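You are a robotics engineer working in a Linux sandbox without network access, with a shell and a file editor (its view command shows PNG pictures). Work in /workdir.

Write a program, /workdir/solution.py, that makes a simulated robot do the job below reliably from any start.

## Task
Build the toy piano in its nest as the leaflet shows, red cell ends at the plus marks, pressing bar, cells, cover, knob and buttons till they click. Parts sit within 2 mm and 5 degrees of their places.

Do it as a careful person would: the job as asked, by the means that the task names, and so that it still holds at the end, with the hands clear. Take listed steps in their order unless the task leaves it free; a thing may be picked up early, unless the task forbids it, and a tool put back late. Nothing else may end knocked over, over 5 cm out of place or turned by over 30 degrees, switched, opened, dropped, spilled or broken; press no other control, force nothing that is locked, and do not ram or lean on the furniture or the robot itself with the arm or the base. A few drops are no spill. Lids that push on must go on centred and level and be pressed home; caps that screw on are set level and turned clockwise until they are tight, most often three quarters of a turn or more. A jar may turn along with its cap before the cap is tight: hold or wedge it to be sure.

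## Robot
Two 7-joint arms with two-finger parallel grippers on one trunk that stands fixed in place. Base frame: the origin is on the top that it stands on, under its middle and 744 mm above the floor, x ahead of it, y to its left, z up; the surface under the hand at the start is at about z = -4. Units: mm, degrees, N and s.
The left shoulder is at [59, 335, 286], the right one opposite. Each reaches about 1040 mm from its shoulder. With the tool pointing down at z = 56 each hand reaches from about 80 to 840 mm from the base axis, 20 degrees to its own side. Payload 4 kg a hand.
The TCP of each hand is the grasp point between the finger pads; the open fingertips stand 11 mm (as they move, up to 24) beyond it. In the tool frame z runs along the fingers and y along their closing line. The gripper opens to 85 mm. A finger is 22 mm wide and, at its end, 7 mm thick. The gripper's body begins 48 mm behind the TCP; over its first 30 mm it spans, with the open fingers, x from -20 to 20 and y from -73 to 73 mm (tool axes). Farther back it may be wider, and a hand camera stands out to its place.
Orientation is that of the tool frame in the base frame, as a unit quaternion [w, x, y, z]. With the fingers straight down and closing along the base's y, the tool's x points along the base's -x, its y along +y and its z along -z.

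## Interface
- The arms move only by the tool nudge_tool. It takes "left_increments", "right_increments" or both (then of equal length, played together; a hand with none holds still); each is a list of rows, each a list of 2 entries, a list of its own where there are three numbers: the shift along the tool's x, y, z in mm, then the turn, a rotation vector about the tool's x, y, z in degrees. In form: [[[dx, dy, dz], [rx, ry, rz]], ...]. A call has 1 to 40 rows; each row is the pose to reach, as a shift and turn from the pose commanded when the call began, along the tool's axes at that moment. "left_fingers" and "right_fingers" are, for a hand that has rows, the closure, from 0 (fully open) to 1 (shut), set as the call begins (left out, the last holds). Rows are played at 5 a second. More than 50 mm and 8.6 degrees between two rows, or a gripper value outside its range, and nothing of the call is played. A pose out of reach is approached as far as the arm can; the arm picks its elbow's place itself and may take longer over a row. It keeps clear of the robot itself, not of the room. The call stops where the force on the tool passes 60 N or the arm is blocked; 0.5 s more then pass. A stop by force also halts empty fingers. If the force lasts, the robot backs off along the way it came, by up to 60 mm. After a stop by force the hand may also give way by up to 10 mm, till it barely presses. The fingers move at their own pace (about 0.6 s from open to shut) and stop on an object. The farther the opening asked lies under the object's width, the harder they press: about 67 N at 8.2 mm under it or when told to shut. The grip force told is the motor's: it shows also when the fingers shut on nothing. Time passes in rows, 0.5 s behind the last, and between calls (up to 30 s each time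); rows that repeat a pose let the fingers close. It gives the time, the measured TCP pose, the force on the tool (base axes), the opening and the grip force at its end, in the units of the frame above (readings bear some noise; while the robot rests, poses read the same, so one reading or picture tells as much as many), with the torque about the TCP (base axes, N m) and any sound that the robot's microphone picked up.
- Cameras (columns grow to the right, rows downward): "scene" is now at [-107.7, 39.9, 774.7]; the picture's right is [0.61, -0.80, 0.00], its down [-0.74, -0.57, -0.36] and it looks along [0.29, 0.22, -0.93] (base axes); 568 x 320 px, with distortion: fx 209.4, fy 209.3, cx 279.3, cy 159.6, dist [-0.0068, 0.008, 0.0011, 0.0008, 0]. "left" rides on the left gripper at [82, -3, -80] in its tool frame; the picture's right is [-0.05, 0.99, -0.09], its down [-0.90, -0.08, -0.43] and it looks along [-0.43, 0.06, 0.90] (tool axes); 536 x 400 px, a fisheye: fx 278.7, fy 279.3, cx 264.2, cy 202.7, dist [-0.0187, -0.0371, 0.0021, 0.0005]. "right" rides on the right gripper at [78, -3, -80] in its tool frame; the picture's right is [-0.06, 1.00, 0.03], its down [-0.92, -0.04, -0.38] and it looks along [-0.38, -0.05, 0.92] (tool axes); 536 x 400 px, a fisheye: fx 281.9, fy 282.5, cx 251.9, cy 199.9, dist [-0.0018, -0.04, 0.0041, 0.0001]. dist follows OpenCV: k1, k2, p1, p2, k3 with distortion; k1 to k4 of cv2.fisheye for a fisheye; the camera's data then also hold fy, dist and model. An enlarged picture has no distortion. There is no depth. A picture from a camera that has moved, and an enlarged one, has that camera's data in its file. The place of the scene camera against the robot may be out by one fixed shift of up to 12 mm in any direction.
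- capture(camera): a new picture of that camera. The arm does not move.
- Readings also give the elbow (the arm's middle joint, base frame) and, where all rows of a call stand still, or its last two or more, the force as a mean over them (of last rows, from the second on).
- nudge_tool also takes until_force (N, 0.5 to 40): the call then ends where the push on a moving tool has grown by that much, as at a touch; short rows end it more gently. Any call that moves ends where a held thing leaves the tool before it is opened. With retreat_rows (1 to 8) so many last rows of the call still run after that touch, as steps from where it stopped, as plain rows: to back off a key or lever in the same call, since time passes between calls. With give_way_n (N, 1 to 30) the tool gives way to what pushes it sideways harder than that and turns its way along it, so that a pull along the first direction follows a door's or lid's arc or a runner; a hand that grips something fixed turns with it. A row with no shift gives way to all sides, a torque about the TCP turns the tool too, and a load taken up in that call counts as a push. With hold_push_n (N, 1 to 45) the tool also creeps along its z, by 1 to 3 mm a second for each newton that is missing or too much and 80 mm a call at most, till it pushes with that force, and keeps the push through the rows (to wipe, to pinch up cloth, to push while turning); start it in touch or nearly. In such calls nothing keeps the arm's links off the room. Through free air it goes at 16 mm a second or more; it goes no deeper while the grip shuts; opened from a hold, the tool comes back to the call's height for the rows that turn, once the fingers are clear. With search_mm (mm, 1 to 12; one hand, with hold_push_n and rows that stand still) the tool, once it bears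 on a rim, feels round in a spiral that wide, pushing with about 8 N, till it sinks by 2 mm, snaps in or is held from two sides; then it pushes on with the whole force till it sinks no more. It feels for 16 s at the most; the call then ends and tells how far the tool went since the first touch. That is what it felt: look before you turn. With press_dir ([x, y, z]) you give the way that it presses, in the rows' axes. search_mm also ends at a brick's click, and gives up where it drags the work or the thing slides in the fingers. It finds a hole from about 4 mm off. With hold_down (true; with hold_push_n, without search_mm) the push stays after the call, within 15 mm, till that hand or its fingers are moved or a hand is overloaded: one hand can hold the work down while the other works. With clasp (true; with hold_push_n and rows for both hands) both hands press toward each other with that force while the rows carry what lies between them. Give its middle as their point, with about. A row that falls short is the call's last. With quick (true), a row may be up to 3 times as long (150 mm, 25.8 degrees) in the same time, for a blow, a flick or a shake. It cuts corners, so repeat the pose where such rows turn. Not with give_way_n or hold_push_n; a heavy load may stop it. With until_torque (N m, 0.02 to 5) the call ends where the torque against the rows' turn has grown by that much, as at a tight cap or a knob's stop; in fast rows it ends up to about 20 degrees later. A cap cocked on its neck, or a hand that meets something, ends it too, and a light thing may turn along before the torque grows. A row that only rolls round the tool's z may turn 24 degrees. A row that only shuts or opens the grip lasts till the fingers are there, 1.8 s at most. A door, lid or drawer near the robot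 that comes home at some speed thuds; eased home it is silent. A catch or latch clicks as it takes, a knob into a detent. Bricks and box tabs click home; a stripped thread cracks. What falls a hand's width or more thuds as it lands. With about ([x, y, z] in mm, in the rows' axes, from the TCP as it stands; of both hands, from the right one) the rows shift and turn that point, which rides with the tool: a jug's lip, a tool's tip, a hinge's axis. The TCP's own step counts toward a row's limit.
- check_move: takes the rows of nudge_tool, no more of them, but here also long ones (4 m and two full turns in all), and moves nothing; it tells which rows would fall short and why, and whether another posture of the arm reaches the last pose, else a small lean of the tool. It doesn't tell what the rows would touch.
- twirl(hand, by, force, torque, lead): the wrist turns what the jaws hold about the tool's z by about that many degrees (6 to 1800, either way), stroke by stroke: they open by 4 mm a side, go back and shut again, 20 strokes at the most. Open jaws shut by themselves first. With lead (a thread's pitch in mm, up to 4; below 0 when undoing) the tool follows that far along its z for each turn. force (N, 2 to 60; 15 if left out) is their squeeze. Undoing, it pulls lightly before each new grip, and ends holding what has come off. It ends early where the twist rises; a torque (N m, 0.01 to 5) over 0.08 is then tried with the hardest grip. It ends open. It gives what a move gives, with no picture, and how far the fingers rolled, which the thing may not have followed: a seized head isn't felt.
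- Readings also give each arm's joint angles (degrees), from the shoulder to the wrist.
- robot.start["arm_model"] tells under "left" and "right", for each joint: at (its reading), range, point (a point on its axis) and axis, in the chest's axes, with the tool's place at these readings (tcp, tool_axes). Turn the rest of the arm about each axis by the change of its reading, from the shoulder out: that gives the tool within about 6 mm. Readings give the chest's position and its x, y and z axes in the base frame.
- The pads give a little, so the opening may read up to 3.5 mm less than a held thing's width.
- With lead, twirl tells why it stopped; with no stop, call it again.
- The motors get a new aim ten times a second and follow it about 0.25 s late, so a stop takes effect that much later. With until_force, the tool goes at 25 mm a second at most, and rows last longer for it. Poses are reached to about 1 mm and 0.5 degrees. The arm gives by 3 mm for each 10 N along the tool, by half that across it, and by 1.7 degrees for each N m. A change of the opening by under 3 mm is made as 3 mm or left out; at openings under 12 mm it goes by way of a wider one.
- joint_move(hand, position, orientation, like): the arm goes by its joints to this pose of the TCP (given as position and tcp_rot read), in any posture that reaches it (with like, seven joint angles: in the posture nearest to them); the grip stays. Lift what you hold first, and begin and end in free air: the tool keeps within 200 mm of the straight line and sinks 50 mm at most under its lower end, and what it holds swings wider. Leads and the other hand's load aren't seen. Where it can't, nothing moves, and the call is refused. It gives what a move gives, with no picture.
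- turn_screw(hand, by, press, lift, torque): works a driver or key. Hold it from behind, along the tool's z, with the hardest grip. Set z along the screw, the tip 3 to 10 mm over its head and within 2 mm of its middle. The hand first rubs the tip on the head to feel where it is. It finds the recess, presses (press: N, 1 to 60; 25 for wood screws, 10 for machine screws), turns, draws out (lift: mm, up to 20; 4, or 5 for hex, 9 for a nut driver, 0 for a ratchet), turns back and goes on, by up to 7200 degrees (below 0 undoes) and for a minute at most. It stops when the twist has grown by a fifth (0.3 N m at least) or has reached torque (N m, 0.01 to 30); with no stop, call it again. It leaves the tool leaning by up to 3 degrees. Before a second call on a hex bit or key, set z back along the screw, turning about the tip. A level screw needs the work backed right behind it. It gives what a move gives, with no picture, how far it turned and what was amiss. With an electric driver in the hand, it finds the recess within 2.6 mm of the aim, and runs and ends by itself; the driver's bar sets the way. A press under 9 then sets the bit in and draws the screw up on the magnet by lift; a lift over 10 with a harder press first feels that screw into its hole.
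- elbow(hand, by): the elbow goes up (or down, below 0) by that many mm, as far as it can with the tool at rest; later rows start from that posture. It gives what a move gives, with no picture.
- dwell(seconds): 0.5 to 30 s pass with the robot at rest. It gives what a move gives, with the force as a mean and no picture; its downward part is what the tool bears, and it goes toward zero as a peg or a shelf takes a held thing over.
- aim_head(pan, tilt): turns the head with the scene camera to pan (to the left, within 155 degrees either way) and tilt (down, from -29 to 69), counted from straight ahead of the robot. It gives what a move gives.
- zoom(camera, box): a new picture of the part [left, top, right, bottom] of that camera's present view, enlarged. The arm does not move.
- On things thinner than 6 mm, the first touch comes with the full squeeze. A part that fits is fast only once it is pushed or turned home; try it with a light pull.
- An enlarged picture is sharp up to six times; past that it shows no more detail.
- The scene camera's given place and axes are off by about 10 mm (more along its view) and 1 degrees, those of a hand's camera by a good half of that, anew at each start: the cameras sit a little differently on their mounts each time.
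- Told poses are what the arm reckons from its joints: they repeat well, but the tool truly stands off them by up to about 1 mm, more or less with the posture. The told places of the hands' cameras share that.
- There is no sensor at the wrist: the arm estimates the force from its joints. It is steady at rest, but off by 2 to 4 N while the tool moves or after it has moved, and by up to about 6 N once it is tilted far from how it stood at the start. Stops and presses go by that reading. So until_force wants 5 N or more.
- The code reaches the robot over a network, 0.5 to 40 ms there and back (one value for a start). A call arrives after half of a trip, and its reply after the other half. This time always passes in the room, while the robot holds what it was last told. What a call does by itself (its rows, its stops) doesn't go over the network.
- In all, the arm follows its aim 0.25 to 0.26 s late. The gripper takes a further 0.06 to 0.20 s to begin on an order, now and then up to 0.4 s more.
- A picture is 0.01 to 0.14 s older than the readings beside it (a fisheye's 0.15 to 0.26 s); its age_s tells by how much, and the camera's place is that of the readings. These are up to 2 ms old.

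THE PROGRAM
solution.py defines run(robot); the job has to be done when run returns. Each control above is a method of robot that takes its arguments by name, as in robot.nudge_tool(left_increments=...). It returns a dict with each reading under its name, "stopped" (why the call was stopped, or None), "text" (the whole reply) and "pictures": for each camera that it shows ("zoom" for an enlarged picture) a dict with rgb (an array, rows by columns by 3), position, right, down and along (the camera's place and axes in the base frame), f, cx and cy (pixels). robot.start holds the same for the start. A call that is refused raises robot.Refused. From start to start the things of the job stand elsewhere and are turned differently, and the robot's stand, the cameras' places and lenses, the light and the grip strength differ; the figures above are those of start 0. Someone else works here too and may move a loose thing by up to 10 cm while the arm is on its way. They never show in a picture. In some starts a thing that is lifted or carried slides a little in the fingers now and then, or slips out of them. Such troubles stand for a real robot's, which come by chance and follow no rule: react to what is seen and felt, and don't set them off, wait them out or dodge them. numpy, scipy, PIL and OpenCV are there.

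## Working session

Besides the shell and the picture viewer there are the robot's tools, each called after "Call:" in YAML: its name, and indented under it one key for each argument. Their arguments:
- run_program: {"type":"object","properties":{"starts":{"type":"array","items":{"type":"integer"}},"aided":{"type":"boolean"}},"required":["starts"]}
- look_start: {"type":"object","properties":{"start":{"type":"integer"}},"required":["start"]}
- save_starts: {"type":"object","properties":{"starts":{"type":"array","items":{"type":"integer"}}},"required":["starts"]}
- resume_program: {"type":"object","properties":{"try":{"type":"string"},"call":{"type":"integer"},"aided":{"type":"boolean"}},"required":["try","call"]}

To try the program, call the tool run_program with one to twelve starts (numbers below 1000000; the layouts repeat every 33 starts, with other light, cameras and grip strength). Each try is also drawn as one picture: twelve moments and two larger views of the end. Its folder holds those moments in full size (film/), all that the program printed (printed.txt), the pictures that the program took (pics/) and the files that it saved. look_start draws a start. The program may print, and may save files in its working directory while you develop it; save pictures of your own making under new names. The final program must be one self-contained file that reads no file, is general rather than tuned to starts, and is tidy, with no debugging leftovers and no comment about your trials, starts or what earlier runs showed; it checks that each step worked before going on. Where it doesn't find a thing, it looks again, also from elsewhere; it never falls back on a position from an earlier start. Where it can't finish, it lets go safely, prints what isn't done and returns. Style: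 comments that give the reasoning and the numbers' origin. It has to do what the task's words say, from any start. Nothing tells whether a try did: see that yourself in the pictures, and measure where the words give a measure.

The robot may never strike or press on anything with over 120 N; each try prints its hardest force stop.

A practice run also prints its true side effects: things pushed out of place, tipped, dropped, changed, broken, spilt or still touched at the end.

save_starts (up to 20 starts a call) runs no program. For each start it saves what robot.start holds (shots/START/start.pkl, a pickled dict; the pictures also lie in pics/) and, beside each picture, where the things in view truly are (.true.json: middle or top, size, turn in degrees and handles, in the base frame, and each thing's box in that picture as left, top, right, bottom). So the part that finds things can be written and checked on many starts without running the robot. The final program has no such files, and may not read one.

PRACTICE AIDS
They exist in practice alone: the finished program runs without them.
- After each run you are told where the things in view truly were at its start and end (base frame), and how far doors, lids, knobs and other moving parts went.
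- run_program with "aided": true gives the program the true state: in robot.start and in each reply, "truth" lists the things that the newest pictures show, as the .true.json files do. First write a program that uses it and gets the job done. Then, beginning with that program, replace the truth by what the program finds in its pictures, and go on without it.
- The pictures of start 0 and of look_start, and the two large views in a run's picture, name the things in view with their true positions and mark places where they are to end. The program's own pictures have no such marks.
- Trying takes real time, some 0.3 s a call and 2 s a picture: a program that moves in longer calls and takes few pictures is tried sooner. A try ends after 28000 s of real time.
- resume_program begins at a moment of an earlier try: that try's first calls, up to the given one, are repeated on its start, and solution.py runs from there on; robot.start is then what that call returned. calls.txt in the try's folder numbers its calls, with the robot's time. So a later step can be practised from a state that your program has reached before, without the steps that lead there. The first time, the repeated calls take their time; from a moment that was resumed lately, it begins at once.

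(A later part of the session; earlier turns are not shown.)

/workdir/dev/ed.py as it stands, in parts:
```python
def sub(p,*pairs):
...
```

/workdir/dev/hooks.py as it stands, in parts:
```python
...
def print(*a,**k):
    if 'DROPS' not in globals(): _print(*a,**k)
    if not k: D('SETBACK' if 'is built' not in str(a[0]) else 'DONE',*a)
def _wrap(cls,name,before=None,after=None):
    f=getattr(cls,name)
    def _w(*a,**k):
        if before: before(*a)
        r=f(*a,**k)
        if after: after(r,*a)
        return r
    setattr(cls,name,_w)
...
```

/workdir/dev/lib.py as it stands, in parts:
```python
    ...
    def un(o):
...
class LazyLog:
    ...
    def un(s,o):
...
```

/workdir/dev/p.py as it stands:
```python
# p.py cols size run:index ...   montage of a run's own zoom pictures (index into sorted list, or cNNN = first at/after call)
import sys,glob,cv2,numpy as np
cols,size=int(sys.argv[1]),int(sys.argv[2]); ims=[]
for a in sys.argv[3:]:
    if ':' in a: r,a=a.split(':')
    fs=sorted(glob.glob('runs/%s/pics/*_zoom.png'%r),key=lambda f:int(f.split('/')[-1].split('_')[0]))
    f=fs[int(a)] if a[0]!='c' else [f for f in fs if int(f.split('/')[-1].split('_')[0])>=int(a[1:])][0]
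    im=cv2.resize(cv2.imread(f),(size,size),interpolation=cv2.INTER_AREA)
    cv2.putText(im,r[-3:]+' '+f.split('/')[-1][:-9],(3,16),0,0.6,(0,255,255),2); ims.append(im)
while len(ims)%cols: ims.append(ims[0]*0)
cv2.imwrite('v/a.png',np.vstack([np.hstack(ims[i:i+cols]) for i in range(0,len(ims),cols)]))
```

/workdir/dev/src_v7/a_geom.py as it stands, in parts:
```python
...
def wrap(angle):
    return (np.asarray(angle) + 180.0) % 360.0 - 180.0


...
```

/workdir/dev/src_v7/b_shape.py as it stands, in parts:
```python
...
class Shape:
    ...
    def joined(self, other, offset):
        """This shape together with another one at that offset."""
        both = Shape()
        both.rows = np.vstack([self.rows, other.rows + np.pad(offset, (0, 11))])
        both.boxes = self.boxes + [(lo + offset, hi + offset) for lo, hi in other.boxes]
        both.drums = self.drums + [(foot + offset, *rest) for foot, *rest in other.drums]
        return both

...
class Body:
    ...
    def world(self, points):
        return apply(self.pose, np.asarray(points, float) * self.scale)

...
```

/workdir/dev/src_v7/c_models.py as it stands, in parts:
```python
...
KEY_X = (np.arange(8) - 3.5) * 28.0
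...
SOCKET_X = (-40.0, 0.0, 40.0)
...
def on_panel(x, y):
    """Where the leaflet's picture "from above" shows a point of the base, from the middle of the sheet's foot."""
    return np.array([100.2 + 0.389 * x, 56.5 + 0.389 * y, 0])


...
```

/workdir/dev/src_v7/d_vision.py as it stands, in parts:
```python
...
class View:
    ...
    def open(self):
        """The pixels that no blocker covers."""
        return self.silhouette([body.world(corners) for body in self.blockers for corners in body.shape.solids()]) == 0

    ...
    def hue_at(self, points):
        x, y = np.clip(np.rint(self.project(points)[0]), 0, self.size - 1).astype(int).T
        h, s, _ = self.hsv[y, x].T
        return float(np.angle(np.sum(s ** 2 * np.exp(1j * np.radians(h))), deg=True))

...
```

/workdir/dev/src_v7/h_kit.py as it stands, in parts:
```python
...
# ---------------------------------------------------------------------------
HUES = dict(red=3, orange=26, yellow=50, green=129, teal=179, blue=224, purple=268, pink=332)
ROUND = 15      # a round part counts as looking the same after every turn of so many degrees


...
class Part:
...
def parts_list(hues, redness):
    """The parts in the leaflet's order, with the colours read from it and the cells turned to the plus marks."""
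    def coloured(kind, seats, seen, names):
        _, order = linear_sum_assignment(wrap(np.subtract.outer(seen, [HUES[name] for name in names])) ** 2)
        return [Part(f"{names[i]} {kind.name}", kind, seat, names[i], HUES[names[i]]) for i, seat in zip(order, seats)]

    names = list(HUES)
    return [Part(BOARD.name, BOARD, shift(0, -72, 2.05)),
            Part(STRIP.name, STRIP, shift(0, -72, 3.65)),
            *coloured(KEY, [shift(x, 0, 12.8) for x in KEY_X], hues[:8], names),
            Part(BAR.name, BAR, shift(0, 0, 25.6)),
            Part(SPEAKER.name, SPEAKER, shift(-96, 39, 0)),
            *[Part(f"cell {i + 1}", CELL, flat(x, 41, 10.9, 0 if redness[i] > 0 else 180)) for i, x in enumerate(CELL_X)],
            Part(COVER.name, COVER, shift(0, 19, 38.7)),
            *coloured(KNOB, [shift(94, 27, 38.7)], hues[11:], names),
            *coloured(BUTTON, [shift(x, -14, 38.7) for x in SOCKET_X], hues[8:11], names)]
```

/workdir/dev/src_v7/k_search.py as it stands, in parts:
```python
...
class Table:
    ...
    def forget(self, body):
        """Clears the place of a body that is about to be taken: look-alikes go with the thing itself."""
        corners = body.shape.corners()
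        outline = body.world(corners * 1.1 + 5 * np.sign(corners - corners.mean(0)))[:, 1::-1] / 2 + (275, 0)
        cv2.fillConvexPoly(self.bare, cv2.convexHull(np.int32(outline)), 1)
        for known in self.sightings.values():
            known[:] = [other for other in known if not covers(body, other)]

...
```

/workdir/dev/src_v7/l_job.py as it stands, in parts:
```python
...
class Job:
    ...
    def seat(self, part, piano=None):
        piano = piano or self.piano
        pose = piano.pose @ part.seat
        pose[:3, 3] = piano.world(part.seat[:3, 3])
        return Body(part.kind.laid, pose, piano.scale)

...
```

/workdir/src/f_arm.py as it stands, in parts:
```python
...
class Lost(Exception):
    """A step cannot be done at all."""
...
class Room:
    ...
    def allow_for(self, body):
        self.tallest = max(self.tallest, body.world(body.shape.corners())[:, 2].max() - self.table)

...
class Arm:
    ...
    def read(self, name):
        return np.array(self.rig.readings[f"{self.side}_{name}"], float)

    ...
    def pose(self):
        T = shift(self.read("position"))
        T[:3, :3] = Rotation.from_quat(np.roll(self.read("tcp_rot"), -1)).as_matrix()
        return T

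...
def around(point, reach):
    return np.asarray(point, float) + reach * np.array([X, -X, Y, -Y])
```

```bash
cd /workdir; cat > dev/t30.py <<'E'
import glob,cv2,numpy as np,sys
H=np.array([3,26,50,129,179,224,268,332]); w=lambda a:(a+180)%360-180
def hue(f,r=0.08):
    im=cv2.imread(f); n=im.shape[0]; m=im.shape[1]; c=im[int(n*(.5-r)):int(n*(.5+r)),int(m*(.5-r)):int(m*(.5+r))]
    h=cv2.cvtColor(np.float32(c)/255,cv2.COLOR_BGR2HSV); return np.angle(np.sum(h[...,1]**2*np.exp(1j*np.radians(h[...,0]))),deg=True)
rows=[]
for d in sorted(glob.glob('runs/07[59]_*')+glob.glob('runs/08[078]_*')):
    if 'piano is built' not in open(d+'/printed.txt').read(): continue
    fs=sorted(glob.glob(d+'/pics/*_zoom.png'),key=lambda f:int(f.split('/')[-1].split('_')[0]))[-13:]
    hs=np.array([hue(f) for f in fs]); dk=w(hs[:8]-H)
    b=np.sort(w(hs[10:]-60)+60)
    rows.append(np.r_[np.median(dk),dk[0],w(hs[9]-268),b-H[[0,2,3]]]); print(d[5:],np.round(rows[-1]).astype(int))
rows=np.array(rows); r=rows[:,1:]-rows[:,:1]; print(rows.mean(0).round(1),rows.std(0).round(1)); print(r.mean(0).round(1),r.std(0).round(1))
E
python3 dev/t30.py | sort -t'[' -k2 -n | awk 'NR<=12 || NR>48'
```

```text
079_start323 [-10 -21 -16 -17   2   1]
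079_start330 [-9 -9  6  3 -1  3]
079_start322 [ -8 -15 -11   1   3   6]
079_start328 [ -8 -12   5   0  -2   0]
088_start355 [ -8 -10  -3 -10  -9 -11]
079_start325 [-7 -8  3  2  3 -4]
080_start340 [ -7 -10   3  -5  -1  -1]
080_start341 [ -7 -10   0  -6  -5  -1]
088_start359 [ -7 -12   3  -5   0 -11]
079_start327 [-6 -9  7  9  7  6]
080_start335 [ -6  -5   3  -4  -4 -11]
088_start362 [ -6  -7   9  -3   3 -10]
080_start336 [ 5  8 -6  4  5  7]
080_start339 [ 6  8 -1 -3  2  3]
079_start320 [7 9 2 5 0 0]
079_start321 [ 7  8  0 -7 -1 -5]
088_start346 [ 7  8 -2  0 -4 -2]
087_start344 [ 8  9 -8 -9  1 -3]
079_start324 [10 10 -7  3  3  3]
```

```bash
cd /workdir; n=$(awk '$2<=640 && $4=="zoom"' runs/088_start361/calls.txt | wc -l); echo $n; python3 dev/p.py 8 190 088_start361:$((n-8)) $(seq $((n-7)) $((n+39)))
```

```text
131
```

View /workdir/v/a.png

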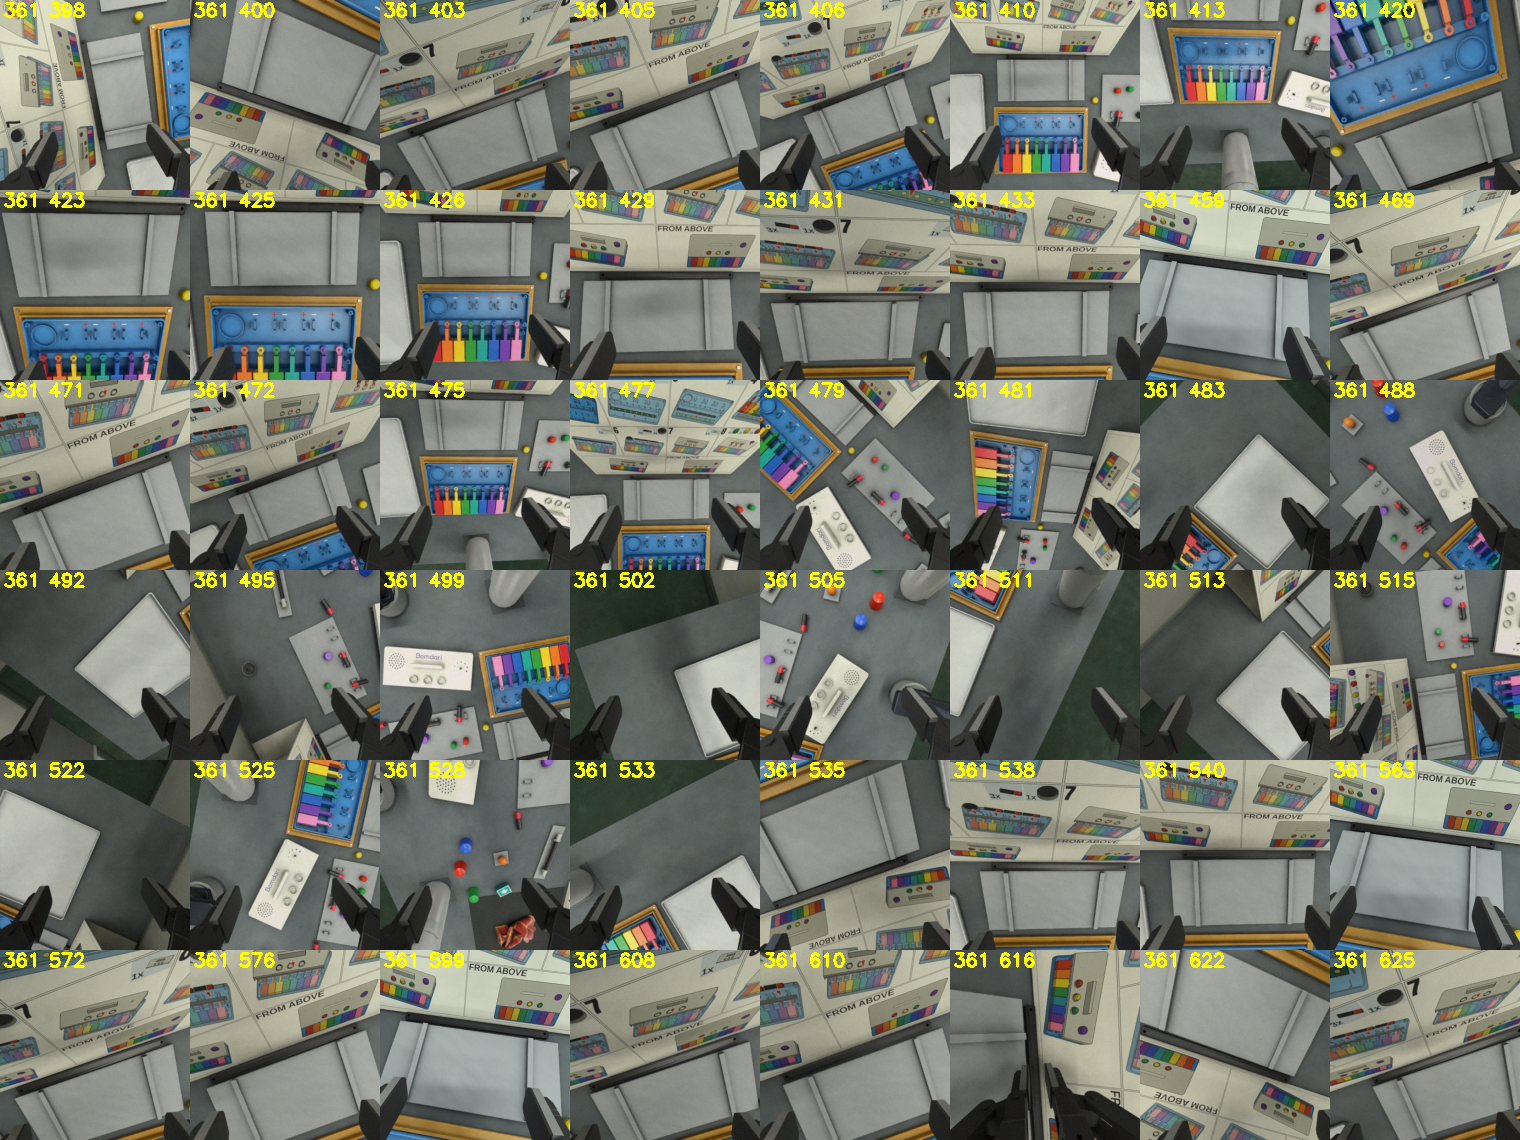

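```bash
cd /workdir; sed -n 60,84p src/g_setup.py; sed -n 70,140p dev/hooks.py | cut -c1-220; ls -d runs/*/log* 2>/dev/null | tail -30 | tr '\n' ' '; ls dev/*.py | tr '\n' ' '
```

```text
        raise Setback(f"the {arm.side} camera's views of the base do not agree")
    return correction, body


def redness_of_marks(view, base):
    """For each cell's place, how much redder its right mark is than its left: plus is red, minus is white."""
    points = base.world([(x + g * MARK_X + d, MARK_Y, 0) for x in CELL_X for g in (-1, 1) for d in (-2, 0, 2)])
    r, g, _ = sample(view.smooth, view.project(points)[0]).T
    redness = ((r - g) / (r + g + 10)).reshape(3, 2, 3).mean(2)
    return (redness[:, 1] - redness[:, 0]) * view.sees(points).reshape(3, 6).all(1)


def sheet_at(row, view):
    """The sheet whose row of keys is within half a key of that row, for a view given in the sheet's own axes."""
    keys = on_panel(0, -68)
    sheet = Body(leaflet_shape(), shift(row.world(-keys)), row.scale, pivot=shift(keys * row.scale))
    sheet = fit(sheet, [view], (5, 5, 0, 0, 0, 1, 0.03), widths=(1.5, 1),
                search=(span(6, 1), span(5, 1), 0, 0, 0, span(1.5, 0.5), span(0.08, 0.01)))
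    return fit(sheet, [view], (5, 5, 0, 1, 2, 2, 0.03), widths=(1, 0.6, 0.5))


def read_leaflet(arms):
    """The sheet, and the hues that it shows for the keys, the buttons and the knob, from left to right."""
    room, block = arms[0].room, Shape()
    block.box(on_panel(-128, -100) - on_panel(0, -68), on_panel(128, -36) - on_panel(0, -68), edges=False)
        r=f(*a,**k)
        if after: after(r,*a)
        return r
    setattr(cls,name,_w)
class _P(_pk.Pickler):
    def persistent_id(s,o):
        if o is RIG[0].robot: return 'robot'
        if isinstance(o,Kind): return [k for k,v in globals().items() if v is o][0]
        if isinstance(o,type) and globals().get(o.__name__) is o: return o.__name__
def _ck(job,part):
    job.rig.readings['pictures']=None; job.rig.readings.pop('truth',None)
    for a in job.arms: a.lens={**a.lens,'rgb':np.zeros(a.lens['rgb'].shape[:2]+(0,))}
    if not any(e[0]=='base' for e in LOG):
        LOG.append(('base',_conv(job.table.base))); D('PARTS',[p.name for p in job.parts],[yaw_of(p.seat) for p in job.parts if p.kind is CELL],job.piano.scale,job.piano.pose[:3,3],yaw_of(job.piano.pose))
    with open('ck%d.pkl'%job.rig.n,'wb') as f: _P(f).dump(job)
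    D('TRY ck%d'%job.rig.n,part.name,'astray'*part.astray)
_wrap(Job,'advance',_ck)
def _plan(r,job,part,v):
    c,s=r
    if c.manner.arm is None: return D("PLAN",part.name,part.body.middle,"tilt 0 SLIDE")
    m=c.manner; D('PLAN',part.name,part.body.middle,'tilt %.0f'%tilt_of(part.body.pose),m.arm.side,type(m.grip).__name__,np.array(m.grip.place),m.grip.width,m.heading,m.tilt,'%.0f'%c.cost,'sp%d'%c.spare,'loc',job.piano.l
_wrap(Job,'plan',None,_plan)
_fallen=fallen
def fallen(views,part,guess,piano):
    t=_tm.process_time(); r=_fallen(views,part,guess,piano); LOG.append(('fallen',_conv(dict(views=views,others=[piano],kind=part.kind.name,hue=part.hue,guess=guess)),_conv(r),''))
    D('FALLEN #%d'%(len(LOG)-1),part.name,[v.n for v in views],'sc %.2f n %d'%(r.score,r.count),r.middle,'up',r.pose[2,:3],'cpu %.0f'%(_tm.process_time()-t),[(t['centre'],t['tilt']) for t in RIG[0].readings.get('truth') 
if 'DROPS' in globals():
    _play=Arm.play; _cur=[None]; _wrap(Job,'advance',lambda j,p:_cur.__setitem__(0,p))
    _goal={}; _done=[]
    def _ins(job,p,arm):
        if _done.count(p.name)<globals().get('NDROP',1) and any(n in p.name for n in DROPS):
            _done.append(p.name); rng=np.random.default_rng(int(abs(arm.pose[0,3])*10+RIG[0].readings['time']*10)); seat=job.seat(p).pose[:2,3]
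            _goal[p.name]=(seat,np.linalg.norm((arm.pose@arm.load.pose)[:2,3]-seat)*(1-rng.uniform(*globals().get('SHARE',(0.3,0.97)))))
    _wrap(Job,'insert',_ins)
    def _play2(self,poses,opening=None,**o):
        if self.load and _cur[0].name in _goal:
            seat,d=_goal[_cur[0].name]; ks=[k for k,T in enumerate(poses) if np.linalg.norm((T@self.load.pose)[:2,3]-seat)<d+25]
            if ks:
                k=max(ks[0],1); del _goal[_cur[0].name]; _play(self,poses[:k]); D('DROPPED',_cur[0].name); return _play(self,poses[k:k+4]+[poses[:k+4][-1]]*2,max(self.opening+8,12.5))
        return _play(self,poses,opening,**o)
    Arm.play=_play2
if 'CK' in globals():
    def run(robot):
        import io,base64,zlib
        u=_pk.Unpickler(io.BytesIO(zlib.decompress(base64.b64decode(CK)))); u.persistent_load=lambda k: robot if k=='robot' else globals()[k]
        job=u.load(); RIG[0]=job.rig; job.rig.readings.update(robot.start); job.table.bare=np.uint8(job.table.bare)
        for p in job.parts:
            for k,v in Part('',KEY,None).__dict__.items(): p.__dict__.setdefault(k,v)
        if 'FALL' in globals():
            for a in job.arms: a.aim,a.aim_readings,a.load=a.pose,1,None; a.parked=a.pose[2,3]>290 and abs(a.pose[1,3])>600
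            p=[p for p in job.parts if p.name==FALL[0]][0]
            p.body=Body(p.kind.laid,flat(*FALL[1:3],job.room.table+20,FALL[3]),job.piano.scale); p.astray=p.located=p.dropped=True
            if p.kind.long:
                b=job.table.sightings[p.looks][0]; p.home=flat(*b.pose[:3,3],yaw_of(b.pose)); job.table.forget(b)
        if 'resumed' in globals(): return resumed(job)
        job.table.unseen,un=job.table.unseen*0,job.table.unseen
        def _once(j,p):
            if un is not None and not hasattr(j,'_u'): j._u=1; j.table.unseen=un
        job.__dict__.pop('_u',None); _wrap(Job,'install',_once); job.build()
_inst=Job.install
def _inst2(self,part):
    if not part.seated and self.parts.index(part)<globals().get('UPTO',99):
        try: _inst(self,part)
        except Lost as e:
            if 'GOON' not in globals(): raise
            D('LOST',e)
Job.install=_inst2
_run=run
def run(robot):
    t=_tm.process_time()
    try: _run(robot)
runs/066_start282/log.pkl runs/066_start283/log.pkl runs/066_start284/log.pkl runs/066_start285/log.pkl runs/066_start286/log.pkl runs/066_start287/log.pkl runs/067_start287/log.pkl runs/067_start288/log.pkl runs/067_start289/log.pkl runs/067_start290/log.pkl runs/067_start291/log.pkl runs/067_start292/log.pkl runs/067_start293/log.pkl runs/067_start294/log.pkl runs/067_start295/log.pkl runs/067_start296/log.pkl runs/067_start297/log.pkl runs/067_start298/log.pkl runs/069_start300/log.pkl runs/070_start300/log.pkl runs/071_start300/log.pkl runs/072_start300/log.pkl runs/073_start253/log.pkl runs/074_start302/log.pkl runs/074_start304/log.pkl runs/074_start305/log.pkl runs/074_start306/log.pkl runs/076_start309/log.pkl runs/078_start309/log.pkl runs/086_start287/log.pkl dev/ed.py dev/f.py dev/final_v1.py dev/final_v2.py dev/final_v3.py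 dev/final_v4.py dev/final_v5.py dev/g1.py dev/g2.py dev/g3.py dev/g4.py dev/g5.py dev/g6.py dev/groove.py dev/heights.py dev/hooks.py dev/lib.py dev/lib0.py dev/m.py dev/meas.py dev/mk.py dev/mkfs.py dev/mock.py dev/mont.py dev/p.py dev/pm.py dev/probe.py dev/probe2.py dev/probe3_opts.py dev/show.py dev/slips.py dev/t1.py dev/t10.py dev/t11.py dev/t12.py dev/t13.py dev/t14.py dev/t15.py dev/t16.py dev/t17.py dev/t18.py dev/t19.py dev/t2.py dev/t20.py dev/t21.py dev/t22.py dev/t23.py dev/t24.py dev/t25.py dev/t3.py dev/t30.py dev/t4.py dev/t40.py dev/t41.py dev/t5.py dev/t6.py dev/t7.py dev/t8.py dev/t9.py dev/tr.py dev/tr2.py dev/tri.py dev/x1.py dev/x2.py 
```

```bash
cd /workdir; cat dev/lib.py | head -40; grep -c "" runs/067_start290/dev.txt; grep -m3 "sheet_at\|read_leaflet" runs/067_start290/dev.txt | cut -c1-200; grep "sheet_at" runs/067_start290/dev.txt | tail -2 | cut -c1-200
```

```text
import os,glob,pickle,sys,time,json
exec(''.join(open(f).read() for f in sorted(glob.glob('/workdir/src/*.py'))))
np.set_printoptions(suppress=True,linewidth=170,precision=2)
def draw(v,bodies,sc=1.0,others=(),flip=True,text=''):
    im=cv2.resize(v.rgb[:,:,::-1],None,fx=sc,fy=sc,interpolation=cv2.INTER_CUBIC if sc>=1 else cv2.INTER_AREA)
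    for b in bodies:
        e=visible_edges(b,v,others)
        if len(e.index)<1: continue
        find_edges(e,1); m,w=nearest_edges(e,np.zeros(len(e.uv)),.2)
        for u,k in zip(e.uv,w): cv2.circle(im,tuple(int(round(((x+.5)*sc-.5)*8)) for x in u),5,(0,255,0) if k>.15 else (0,0,255),-1,cv2.LINE_AA,3)
    if flip: im=im[::-1,::-1].copy()
    cv2.putText(im,text,(3,14),0,0.5,(0,255,255),1); return im
def mont(name,ims,cols):
    ims=list(ims); H=max(i.shape[0] for i in ims);W=max(i.shape[1] for i in ims)
    ims=[cv2.copyMakeBorder(i,0,H-i.shape[0],0,W-i.shape[1],0) for i in ims]
    while len(ims)%cols: ims.append(ims[0]*0)
    cv2.imwrite('/workdir/v/'+name+'.png',np.vstack([np.hstack(ims[i:i+cols]) for i in range(0,len(ims),cols)]))
def truth(s): return json.load(open(f'/workdir/shots/{s%33}/pics/000_scene.true.json'))['things']
SC=np.load('/workdir/dev/scales.npy')
def rundir(s): return sorted(glob.glob(f'/workdir/runs/*_start{s}'))[-1] if isinstance(s,int) else '/workdir/runs/'+s
def loadlog(s):
    memo={}
    def un(o):
        if isinstance(o,dict):
            if '__c' not in o: return {k:un(v) for k,v in o.items()}
            if id(o) not in memo:
                d={k:un(v) for k,v in o.items() if k!='__c'}
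                if o['__c']=='View':
                    x=View(dict(rgb=cv2.imdecode(np.frombuffer(d.pop('rgb'),np.uint8),1),f=d['f'],cx=d['centre'][0],cy=d['centre'][1]),d['pose'],d['blockers'])
                else: x=object.__new__(globals()[o['__c']])
                x.__dict__.update(d); memo[id(o)]=x
            return memo[id(o)]
        if isinstance(o,(list,tuple)): return [un(v) for v in o]
        return o
    raw=pickle.load(open(rundir(s)+'/log.pkl','rb')); return un(raw)
def views(L,who=''): return [e[1] for e in L if e[0]=='view' and who in e[1].who]
class LazyLog:
    def __init__(s,r): s.raw=pickle.load(open(rundir(r)+'/log.pkl','rb')); s.memo={}
    def un(s,o):
        if isinstance(o,dict):
1316
  65.7    c36 nudge r fly<travel<read_leaflet 18  p [453.2, 190.2, 195.1] F [-1.9, 1.7, -0.4] o 85.2 0.2 q [103, 58, 66, 82, -16, 40, -55]  
  68.8    c37 elbow r travel<read_leaflet<run 0  p [453.6, 190.4, 194.8] F [-0.7, 2.7, -0.2] o 85.2 0.1 q [78, 44, 12, 81, 47, 49, -100]  {'right hand out of reach, approached as far as the arm can': 
  69.9  view 13 right read_leaflet<run<run
  69.9   fit#103 sheet_at<read_leaflet<run [13] sc 0.71 n 944 d [-3.91 -3.82  0.  ] [0.   0.   0.17] s 1.006
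  69.9   fit#104 sheet_at<read_leaflet<run [13] sc 0.64 n 943 d [-0.36  0.14  0.01] [ 0.54  0.17 -0.21] s 1.009
```

```bash
cd /workdir; cat > dev/t31.py <<'E'
exec(open('/workdir/dev/lib.py').read())
from multiprocessing import Pool
def hue(f,r=0.08):
    im=cv2.imread(f); n=im.shape[0]; m=im.shape[1]; c=im[int(n*(.5-r)):int(n*(.5+r)),int(m*(.5-r)):int(m*(.5+r))]
    h=cv2.cvtColor(np.float32(c)/255,cv2.COLOR_BGR2HSV); return np.angle(np.sum(h[...,1]**2*np.exp(1j*np.radians(h[...,0]))),deg=True)
def one(d):
  try:
    if 'piano is built' not in open(d+'/dev.txt').read(): return
    L=LazyLog(d[5:]); es=[e for e in L.raw if e[0]=='fit' and e[3].startswith('sheet_at')][-6:][1::2]
    e=max(es,key=lambda e:e[2]['score']); v=L.un(e[1])['views'][0]; sheet=L.un(e[2])
    spots = [(x, -68) for x in KEY_X] + [(94, 27)]+[(x, -14) for x in SOCKET_X]
    seen=np.array([v.hue_at(sheet.world(around(on_panel(*s), 1.2))) for s in spots])
    fs=sorted(glob.glob(d+'/pics/*_zoom.png'),key=lambda f:int(f.split('/')[-1].split('_')[0]))[-4:]
    real=np.array([hue(f) for f in fs]); o=np.r_[0,1+np.argsort(seen[9:])]; H=np.array([268,3,50,129])
    return d,np.r_[wrap(seen[8:][o]-H),wrap(real[o]-H),np.median(wrap(seen[:8]-list(HUES.values())))],o
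  except Exception as x: return None
ds=sorted(os.path.dirname(f) for f in glob.glob('runs/0[5-7]*/log.pkl'))
R=[r for r in Pool(8).map(one,ds) if r]
A=np.array([r[1] for r in R]); A=A[np.abs(A).max(1)<35]; print(len(A),set(tuple(r[2]) for r in R))
print('mean',A.mean(0),'sd',A.std(0)); print('min',A.min(0),'max',A.max(0)); d=A[:,4:8]-A[:,:4]; print('diff',d.mean(0),d.std(0),d.min(0),d.max(0))
E
time python3 dev/t31.py
```

```text
26 {(np.int64(0), np.int64(1), np.int64(2), np.int64(3))}
mean [-1.39 -2.86 -3.53 -2.31 -0.92 -2.38 -0.05 -1.58 -2.14] sd [2.94 6.   3.46 6.52 5.83 8.01 4.47 6.91 5.27]
min [ -6.82 -13.28  -9.04 -12.54 -11.1  -16.21  -8.5  -15.43 -10.45] max [ 5.77  9.17  4.57 13.19 13.65 10.59  7.9  10.78  9.07]
diff [0.47 0.48 3.48 0.74] [6.92 9.54 5.35 7.95] [-10.7  -17.09  -6.52 -14.09] [14.46 22.41 12.25 14.5 ]
real	0m14.096s
user	0m4.247s
sys	0m3.724s
```

```bash
cd /workdir; python3 - <<'E'
exec(open('/workdir/dev/ed.py').read())
sub('h_kit.py', """pink=332)
""", """pink=332)
BUTTON_HUES = dict(red=0, yellow=50, green=127)
""",
"""    def coloured(kind, seats, seen, names):
        _, order = linear_sum_assignment(wrap(np.subtract.outer(seen, [HUES[name] for name in names])) ** 2)
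        return [Part(f"{names[i]} {kind.name}", kind, seat, names[i], HUES[names[i]]) for i, seat in zip(order, seats)]

    names = list(HUES)
""", """    def coloured(kind, seats, seen, palette):
        \"\"\"The print's hues are off by up to 15 degrees, so the kit's colours are shared out as a whole.\"\"\"
        names, wanted = zip(*palette.items())
        _, order = linear_sum_assignment(wrap(np.subtract.outer(seen, wanted)) ** 2)
        return [Part(f"{names[i]} {kind.name}", kind, seat, names[i], wanted[i]) for i, seat in zip(order, seats)]

""", "hues[:8], names)", "hues[:8], HUES)", "hues[11:], names)", "hues[11:], HUES)", "hues[8:11], names)", "hues[8:11], BUTTON_HUES)")
E
dev/b.sh 'UPTO=1'; for r in 347 348 354; do echo $r $(ls runs/087_start$r/pics | grep -c zoom.png) $(wc -l < runs/087_start$r/calls.txt); done;  python3 dev/p.py 6 256 087_start347:-4 -3 -2 -1 -5 -9 087_start348:-4 -3 -2 -1 -5 -9 
```

```text
3102 solution.py
347 86 305
348 215 739
354 589 1834
```

View /workdir/v/a.png

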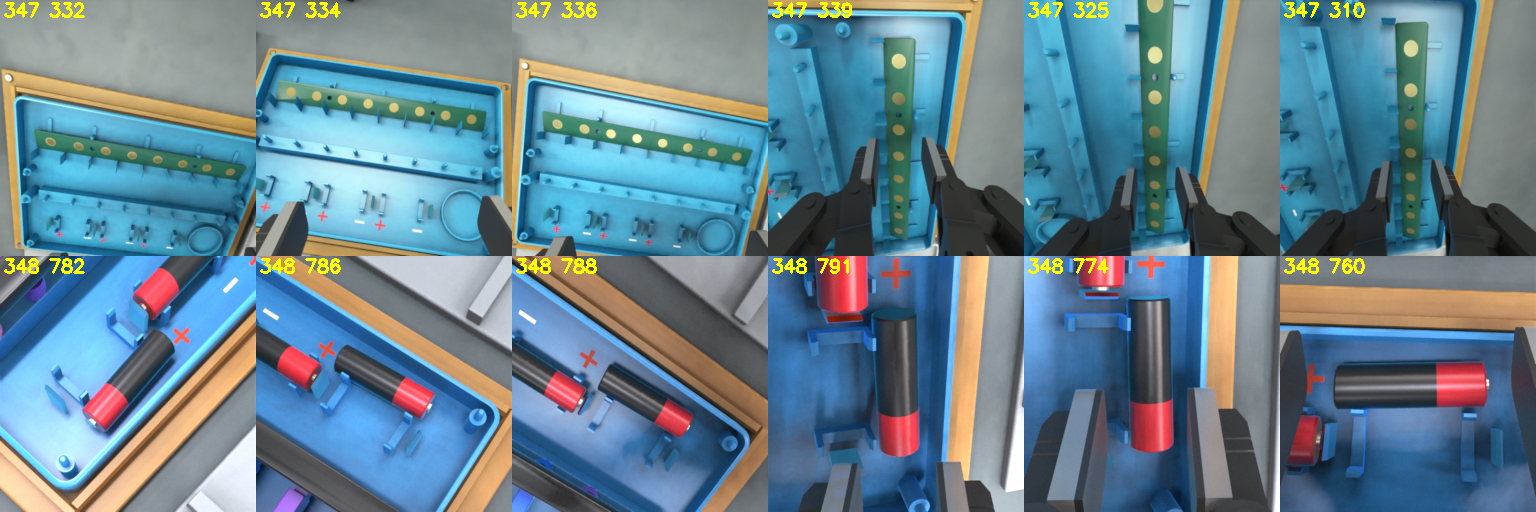

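Call:
run_program:
  starts: [347,348,354,361]

```text
start 347: the program ran to its end; ended at 236 s after 117 calls; force stops 0; side effects: none; picture: runs/089_start347/film.png
truly, at the start (base frame, mm): contact board middle [436.0, -183.0, 9.0], turned 96.0 degrees; dome strip middle [487.0, -171.0, 10.0], turned -81.0 degrees; red piano key middle [380.0, 159.0, 5.0], turned -84.0 degrees; orange piano key middle [216.0, 179.0, 5.0], turned 12.0 degrees; yellow piano key middle [559.0, 137.0, 1.0], turned -162.0 degrees; green piano key middle [421.0, 58.0, 5.0], turned -171.0 degrees; teal piano key middle [344.0, 237.0, 5.0], turned -77.0 degrees; blue piano key middle [294.0, 309.0, 1.0], turned 116.0 degrees; purple piano key middle [232.0, 18.0, 5.0], turned 99.0 degrees; pink piano key middle [238.0, 72.0, 5.0], turned 91.0 degrees; large speaker middle [684.0, -473.0, 1.0], turned -34.0 degrees; key bar middle [536.0, -172.0, 12.0], turned -89.0 degrees; dry cell middle [484.0, -350.0, 8.0], turned -100.0 degrees; dry cell middle [487.0, -471.0, 8.0], turned -92.0 degrees; dry cell middle [469.0, -542.0, 8.0], turned 98.0 degrees; piano cover middle [284.0, -498.0, 18.0], turned -80.0 degrees
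truly, at the end (base frame, mm): contact board middle [249.0, -193.0, 8.0], turned -80.0 degrees; dome strip middle [487.0, -171.0, 10.0], turned -81.0 degrees; red piano key middle [380.0, 159.0, 5.0], turned -84.0 degrees; orange piano key middle [216.0, 179.0, 5.0], turned 12.0 degrees; yellow piano key middle [559.0, 137.0, 1.0], turned -162.0 degrees; green piano key middle [421.0, 58.0, 5.0], turned -171.0 degrees; teal piano key middle [344.0, 237.0, 5.0], turned -77.0 degrees; blue piano key middle [294.0, 309.0, 1.0], turned 116.0 degrees; purple piano key middle [232.0, 18.0, 5.0], turned 99.0 degrees; pink piano key middle [238.0, 72.0, 5.0], turned 91.0 degrees; large speaker middle [684.0, -473.0, 1.0], turned -34.0 degrees; key bar middle [536.0, -172.0, 12.0], turned -89.0 degrees; dry cell middle [484.0, -350.0, 8.0], turned -100.0 degrees; dry cell middle [487.0, -471.0, 8.0], turned -92.0 degrees; dry cell middle [469.0, -542.0, 8.0], turned 98.0 degrees; piano cover middle [284.0, -498.0, 18.0], turned -80.0 degrees
All parts are fitted, but these do not look right: red key, orange key, yellow key, green key, teal key, blue key, purple key, cover, purple knob, red button, yellow button, green button.

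start 348: the program ran to its end; ended at 218 s after 109 calls; force stops 0; side effects: none; picture: runs/089_start348/film.png
truly, at the start (base frame, mm): contact board middle [502.0, 357.0, 9.0], turned 77.0 degrees; dome strip middle [551.0, 344.0, 10.0], turned -104.0 degrees; red piano key middle [742.0, 579.0, 2.0], turned 164.0 degrees; orange piano key middle [158.0, 423.0, 2.0], turned -43.0 degrees; yellow piano key middle [357.0, 692.0, 6.0], turned 168.0 degrees; green piano key middle [529.0, 586.0, 6.0], turned 90.0 degrees; teal piano key middle [510.0, 674.0, 6.0], turned -129.0 degrees; blue piano key middle [254.0, 705.0, 2.0], turned 144.0 degrees; purple piano key middle [544.0, 755.0, 6.0], turned 101.0 degrees; pink piano key middle [422.0, 776.0, 6.0], turned 102.0 degrees; large speaker middle [539.0, 83.0, 1.0], turned 57.0 degrees; key bar middle [592.0, 315.0, 12.0], turned 72.0 degrees; dry cell middle [360.0, 107.0, 11.0], turned 76.0 degrees; dry cell middle [372.0, 62.0, 8.0], turned -10.0 degrees; dry cell middle [321.0, -52.0, 11.0], turned 76.0 degrees; piano cover middle [187.0, 100.0, 17.0], turned 59.0 degrees
truly, at the end (base frame, mm): contact board middle [320.0, 403.0, 8.0], turned -104.0 degrees; dome strip middle [551.0, 344.0, 10.0], turned -104.0 degrees; red piano key middle [742.0, 579.0, 2.0], turned 164.0 degrees; orange piano key middle [158.0, 423.0, 2.0], turned -43.0 degrees; yellow piano key middle [357.0, 692.0, 6.0], turned 168.0 degrees; green piano key middle [529.0, 586.0, 6.0], turned 90.0 degrees; teal piano key middle [510.0, 674.0, 6.0], turned -129.0 degrees; blue piano key middle [254.0, 705.0, 2.0], turned 144.0 degrees; purple piano key middle [544.0, 755.0, 6.0], turned 101.0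 degrees; pink piano key middle [422.0, 776.0, 6.0], turned 102.0 degrees; large speaker middle [539.0, 83.0, 1.0], turned 57.0 degrees; key bar middle [592.0, 315.0, 12.0], turned 72.0 degrees; dry cell middle [360.0, 107.0, 11.0], turned 76.0 degrees; dry cell middle [372.0, 62.0, 8.0], turned -10.0 degrees; dry cell middle [321.0, -52.0, 11.0], turned 76.0 degrees; piano cover middle [187.0, 100.0, 17.0], turned 59.0 degrees
All parts are fitted, but these do not look right: red key, orange key, yellow key, green key, teal key, blue key, purple key, cover, purple knob, red button, yellow button, green button.

start 354: the program ran to its end; ended at 251 s after 123 calls; force stops 0; side effects: none; picture: runs/089_start354/film.png
truly, at the start (base frame, mm): contact board middle [391.0, -198.0, 13.0], turned 102.0 degrees; dome strip middle [443.0, -194.0, 14.0], turned -87.0 degrees; red piano key middle [388.0, 25.0, 10.0], turned -84.0 degrees; orange piano key middle [206.0, 148.0, 10.0], turned 127.0 degrees; yellow piano key middle [93.0, 124.0, 6.0], turned -160.0 degrees; green piano key middle [242.0, 67.0, 10.0], turned 112.0 degrees; teal piano key middle [544.0, 89.0, 6.0], turned 56.0 degrees; blue piano key middle [303.0, 223.0, 10.0], turned -106.0 degrees; purple piano key middle [210.0, 12.0, 10.0], turned -97.0 degrees; pink piano key middle [367.0, 148.0, 10.0], turned 67.0 degrees; large speaker middle [465.0, -384.0, 12.0], turned 60.0 degrees; key bar middle [497.0, -195.0, 17.0], turned 90.0 degrees; dry cell middle [354.0, -432.0, 16.0], turned -78.0 degrees; dry cell middle [373.0, -520.0, 16.0], turned -78.0 degrees; dry cell middle [344.0, -671.0, 6.0], turned -101.0 degrees; piano cover middle [94.0, -524.0, 23.0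], turned 20.0 degrees
truly, at the end (base frame, mm): contact board middle [199.0, -205.0, 13.0], turned 92.0 degrees; dome strip middle [443.0, -194.0, 14.0], turned -87.0 degrees; red piano key middle [388.0, 25.0, 10.0], turned -84.0 degrees; orange piano key middle [206.0, 148.0, 10.0], turned 127.0 degrees; yellow piano key middle [93.0, 124.0, 6.0], turned -160.0 degrees; green piano key middle [242.0, 67.0, 10.0], turned 112.0 degrees; teal piano key middle [544.0, 89.0, 6.0], turned 56.0 degrees; blue piano key middle [303.0, 223.0, 10.0], turned -106.0 degrees; purple piano key middle [210.0, 12.0, 10.0], turned -97.0 degrees; pink piano key middle [367.0, 148.0, 10.0], turned 67.0 degrees; large speaker middle [465.0, -384.0, 12.0], turned 60.0 degrees; key bar middle [497.0, -195.0, 17.0], turned 90.0 degrees; dry cell middle [354.0, -432.0, 16.0], turned -78.0 degrees; dry cell middle [373.0, -520.0, 16.0], turned -78.0 degrees; dry cell middle [344.0, -671.0, 6.0], turned -101.0 degrees; piano cover middle [94.0, -524.0, 23.0], turned 20.0 degrees
All parts are fitted, but these do not look right: red key, orange key, yellow key, green key, teal key, blue key, purple key, pink key, cover, purple knob, red button, yellow button, green button.

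start 361: the program ran to its end; ended at 238 s after 117 calls; force stops 0; side effects: none; picture: runs/089_start361/film.png
truly, at the start (base frame, mm): contact board middle [464.0, 333.0, 13.0], turned 88.0 degrees; dome strip middle [508.0, 329.0, 14.0], turned -94.0 degrees; red piano key middle [54.0, 505.0, 6.0], turned 10.0 degrees; orange piano key middle [344.0, 619.0, 10.0], turned -83.0 degrees; yellow piano key middle [364.0, 828.0, 6.0], turned 74.0 degrees; green piano key middle [620.0, 703.0, 6.0], turned -34.0 degrees; teal piano key middle [314.0, 688.0, 10.0], turned 85.0 degrees; blue piano key middle [489.0, 730.0, 10.0], turned -168.0 degrees; purple piano key middle [632.0, 575.0, 6.0], turned 95.0 degrees; pink piano key middle [414.0, 574.0, 10.0], turned 82.0 degrees; large speaker middle [642.0, -96.0, 5.0], turned 98.0 degrees; key bar middle [569.0, 310.0, 11.0], turned 82.0 degrees; dry cell middle [378.0, 107.0, 11.0], turned -14.0 degrees; dry cell middle [382.0, 22.0, 15.0], turned -94.0 degrees; dry cell middle [351.0, -139.0, 6.0], turned 96.0 degrees; piano cover middle [223.0, 59.0, 22.0], turned 71.0 degrees
truly, at the end (base frame, mm): contact board middle [267.0, 347.0, 12.0], turned 86.0 degrees; dome strip middle [508.0, 329.0, 14.0], turned -94.0 degrees; red piano key middle [54.0, 505.0, 6.0], turned 10.0 degrees; orange piano key middle [344.0, 619.0, 10.0], turned -83.0 degrees; yellow piano key middle [364.0, 828.0, 6.0], turned 74.0 degrees; green piano key middle [620.0, 703.0, 6.0], turned -34.0 degrees; teal piano key middle [314.0, 688.0, 10.0], turned 85.0 degrees; blue piano key middle [489.0, 730.0, 10.0], turned -168.0 degrees; purple piano key middle [632.0, 575.0, 6.0], turned 95.0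 degrees; pink piano key middle [414.0, 574.0, 10.0], turned 82.0 degrees; large speaker middle [642.0, -96.0, 5.0], turned 98.0 degrees; key bar middle [570.0, 310.0, 11.0], turned 82.0 degrees; dry cell middle [378.0, 107.0, 11.0], turned -14.0 degrees; dry cell middle [382.0, 22.0, 15.0], turned -94.0 degrees; dry cell middle [351.0, -139.0, 6.0], turned 96.0 degrees; piano cover middle [223.0, 59.0, 22.0], turned 71.0 degrees
All parts are fitted, but these do not look right: red key, orange key, yellow key, green key, teal key, blue key, purple key, pink key, cover, purple knob, red button, yellow button, green button.
```

```bash
cd /workdir; python3 - <<'E'
s=open('dev/hooks.py').read()
s=s.replace("""        if 'FALL' in globals():
            for a""","""        if 'SEATED' in globals():
            for a in job.arms: a.aim,a.aim_readings,a.load=a.pose,1,None; a.parked=a.pose[2,3]>290 and abs(a.pose[1,3])>600
            for p in job.parts[:SEATED]:
                p.seated=True; job.piano=replace(job.piano, shape=job.piano.shape.joined(p.kind.laid, p.seat[:3, 3])); job.room.allow_for(job.piano)
                k=job.table.sightings[p.looks]
                if k: job.table.forget(k[0])
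        if 'FALL' in globals():
            for a""",1)
s=s.replace("_inst=Job.install\n","""if 'TRIES' in globals():
    _nt={}
    def _cnt(j,p):
        _nt[p.name]=_nt.get(p.name,0)+1
        if _nt[p.name]>TRIES: raise Lost('enough')
    _wrap(Job,'advance',_cnt)
_inst=Job.install
""",1)
open('dev/hooks.py','w').write(s)
E
ls runs/089_*/ck*; awk '$1>55 && $1<115 {printf "%s:%s:%s ", $1,$2,substr($4,1,2)}' runs/087_start347/calls.txt; echo; head -4 runs/087_start347/printed.txt; sed -n 1,135p src/j_plan.py
```

```text
runs/089_start347/ck69.pkl
runs/089_start348/ck63.pkl
runs/089_start354/ck72.pkl
runs/089_start361/ck69.pkl
56:120.2:nu 57:121.8:el 58:122.9:nu 59:128.1:nu 60:128.1:zo 61:136.5:nu 62:136.5:zo 63:144.2:nu 64:144.2:zo 65:151.3:nu 66:154.0:nu 67:154.1:zo 68:159.6:nu 69:159.6:zo 70:165.4:nu 71:168.7:nu 72:168.7:zo 73:175.8:nu 74:180.5:nu 75:185.5:nu 76:190.1:nu 77:190.1:zo 78:197.1:nu 79:199.0:nu 80:199.0:zo 81:200.7:nu 82:202.2:nu 83:203.5:nu 84:207.6:nu 85:210.6:nu 86:212.1:nu 87:213.5:nu 88:218.3:nu 89:221.3:el 90:222.4:nu 91:222.4:zo 92:225.7:nu 93:225.7:zo 94:227.9:nu 95:227.9:zo 96:244.3:nu 97:246.0:nu 98:246.0:zo 99:247.8:nu 100:249.9:nu 101:251.2:nu 102:252.7:nu 103:254.1:nu 104:258.5:nu 105:258.5:zo 106:261.8:nu 107:261.8:zo 108:264.1:nu 109:264.1:zo 110:278.6:nu 111:280.3:nu 112:280.3:zo 113:282.1:nu 114:284.2:nu 
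contact board: it slipped out of the fingers
contact board: the fingers closed to 19.1 mm with 1 N on a part 22.4 mm wide
contact board: the fingers closed to 19.5 mm with 1 N on a part 22.4 mm wide
contact board: the fingers closed to 19.1 mm with 1 N on a part 22.4 mm wide
# ---------------------------------------------------------------------------
# Choosing the hand and the grasp.
# ---------------------------------------------------------------------------
TAKE_GAP, LEAVE_GAP = 8.0, 3.5      # how much wider than a part the fingers stand to take it and to let it go
MEET_GAP = 20.0                     # and to take it from the other hand
DETOUR = 45                         # the cost of setting a part down on the way and taking it anew


@cache
def grasp_pose(grip, scale, heading, tilt):
    """The TCP in the part's frame. The hand tilts about its closing line, so the pads stay flat on the part."""
    x, up = (a.ravel() for a in np.meshgrid(span(11, 0.25), np.arange(0, 30, 0.25)))
    pad = np.column_stack([x, 0 * x, fingertip(grip.width * scale) - up])
    rounded = np.hypot(np.maximum(np.abs(x) - 8, 0), np.maximum(3 - up, 0)) <= 3
    pad = apply(hand_pose(heading, tilt), pad[rounded])
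    lift = grip.tips * scale - pad[:, 2].min()
    touch = pad[pad[:, 2] + lift < grip.top * scale].mean(0)
    return shift(*(np.array(grip.place) * scale - touch[:2]), lift) @ hand_pose(heading, tilt)


def bearing_pose(heading, tilt):
    """The TCP, from the spot on which shut fingertips bear."""
    return hand_pose(heading, tilt) @ shift(min(2 * tilt, 10), 0, -fingertip(0))


def finger_points(opening):
    """Points all over the last 30 mm of both fingers: the pads, and the links behind them."""
    x, y, up = (a.ravel() for a in np.meshgrid(np.linspace(-1, 1, 14), span(1, 0.2), (0, 4, 7.5, 12.5, 18, 24, 30)))
    pads = np.column_stack([10 * x, np.copysign(opening / 2, y) + 6.6 * y, fingertip(opening) - up])
    links = pads * (0.8, 1, 1) + np.outer(y * np.interp(up, (7.5, 12.5), (4.7, 6.6)), Y)
    return np.vstack([pads, links[up > 7]])


def fingertip_marks(opening):
    """Two slabs just beyond the fingertips, to stand for whatever they have run into."""
    marks = Shape()
    for y in (-opening / 2 - 6.6, opening / 2):
        marks.box((-8, y, fingertip(opening) - 1), (8, y + 6.6, fingertip(opening) + 3), edges=False)
    return marks


def crowding(T, opening, obstacles):
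    """How many of the fingers' points lie in or under these bodies."""
    points = apply(T, finger_points(opening))
    return sum(body.shape.hides(body.local(points), body.local(T[:3, 3] + 1e4 * Z), 0.2).sum() for body in obstacles)


@lru_cache(32)
def finger_skin(opening):
    """Points 1.2 mm apart on both fingers: the pads with their rounded corners, the links, and the knuckles' undersides."""
    x, y, up = np.meshgrid(span(19.2, 1.2), np.arange(0, 17, 1.1), np.arange(0, 41, 1.2))
    pad = (np.hypot(np.maximum(np.abs(x) - 8, 0), np.maximum(3 - up, 0)) < 3.1) & (y < 6.7)
    link = (np.abs(x) < 8.5) & (up > 7) & (y < np.interp(up, (7.5, 12.5), (11.3, 13.3)))
    solid = pad | link | (up > 40)
    skin = solid & ~binary_erosion(solid)
    return np.vstack([np.stack([x, g * (opening / 2 + y), fingertip(opening) - up], axis=-1)[skin] for g in (-1, 1)])


@lru_cache(1)
def reliefs(shape):
    """The shape's heights within 160 mm of its origin, in cells of 0.25 mm, with its outlines grown by 0, 0.5, 1 and 1.5 mm."""
    heights = np.full((1280, 1280), -99, np.float32)
    for corners in sorted(shape.solids(), key=lambda corners: corners[:, 2].max()):
        cv2.fillConvexPoly(heights, cv2.convexHull(np.int32(corners[:, :2] * 4 + 640.5)), corners[:, 2].max())
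    return np.dstack([cv2.dilate(heights, cv2.getStructuringElement(cv2.MORPH_ELLIPSE, (size, size))) for size in (1, 5, 9, 13)])


def tightness(T, opening, piano):
    """A cost for the odds that the piano stops the fingers 1.5 to 3.5 mm short of T. They miss their aim by some 0.7 mm."""
    points = apply(inv(piano.pose) @ T, finger_skin(opening)) / piano.scale
    x, y = np.clip(points[:, :2] * 4 + 640.5, 0, 1279).astype(int).T
    short = (reliefs(piano.shape)[y, x] - points[:, 2:]).max(0)
    return np.interp(short, (1.5, 3.5), (0, 1)) @ (150, 60, 25, 10) + 4 * max(short[0], 0)


def clutter(view, body, T, opening):
    """A cost for the edges seen beside the body, where the fingertips would come down. A bit of a cradle outweighs a detour."""
    tip = fingertip(opening)
    profile = ((11.5, -3, 0), (11.5, 7.5, 0), (11.5, -3, 8), (11.5, 7.5, 8), (8.5, 11.5, 8))
    prints = [apply(T, [(a * x, g * (opening / 2 + y), tip - z) for a in (-1, 1) for x, y, z in profile]) for g in (-1, 1)]
    px = view.f / view.project(body.middle)[1]
    own = view.silhouette([body.world(corners) for corners in body.shape.solids()])
    own = cv2.dilate(own, np.ones((int(3 * px) | 1,) * 2))
    steps, details = (np.count_nonzero(edges & (view.silhouette(prints) > own)) / px for edges in (view.steps, view.details))
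    return 1.5 * steps + 22 * np.sqrt(details)


@dataclass(frozen=True)
class Manner:
    """How a part sits in a hand."""
    arm: Arm
    grip: object        # a Grip or a Pinch
    heading: int
    tilt: int


CLASP = Manner(None, None, 0, 0)    # between both hands


def roomy_grips(grip, body, obstacles):
    """The grip moved along the body to where the fingers have most room: between two fins, they have 1 mm to spare."""
    grips = [replace(grip, place=(grip.place[0] + x, 0), cost=abs(x) / 3) for x in span(14, 1)]
    found = []
    for tilt, yaw in itertools.product((0, 13), (0, 180)):
        crowds = [crowding(raised(body.pose @ turn(Z * yaw) @ grasp_pose(other, body.scale, 0, tilt), 3),
                           grip.width * body.scale + TAKE_GAP, obstacles) + other.cost for other in grips]
        found.append(grips[2 + np.argmin(np.convolve(crowds, (1, 2, 3, 2, 1), "valid"))])
    return found


def holds(arms, kind, grips, body, spare, hindrance=lambda T, width, opening: 0):
    """The ways to hold the body, as {manner: (cost, grasp)}, each at its best turn within the part's symmetry.

    A cost of 10 is about as bad as a tilt of 20 degrees. hindrance gives the cost of what is in the way of the fingers.
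    """
    found = {}
    for grip, back, tilt in itertools.product(dict.fromkeys(grips), (0, 180), (0, 13, -13, 20, -20, 30, 40, 50)):
        if back and kind.repeat < 360:
            continue
        width, opening = grip.width * body.scale, grip.width * body.scale + spare
        for yaw in range(0, 360, kind.repeat):
            grasp = turn(Z * yaw) @ grasp_pose(grip, body.scale, grip.heading + back, tilt)
            T = body.pose @ grasp
            strains = {arm: arm.strain(opening, T, shift(Z * 70) @ T) for arm in arms}
            if min(strains.values()) < np.inf:
                # Tilted backward, the camera comes low and sees the part at a glancing angle.
                cost = grip.cost + max(tilt ** 2 / 40, -1.5 * tilt) + hindrance(T, width, opening)
                for arm, strain in strains.items():
                    manner = Manner(arm, grip, grip.heading + back, tilt)
                    if cost + strain < found.get(manner, [np.inf])[0]:
                        found[manner] = (cost + strain, grasp)
    return found


@dataclass
```

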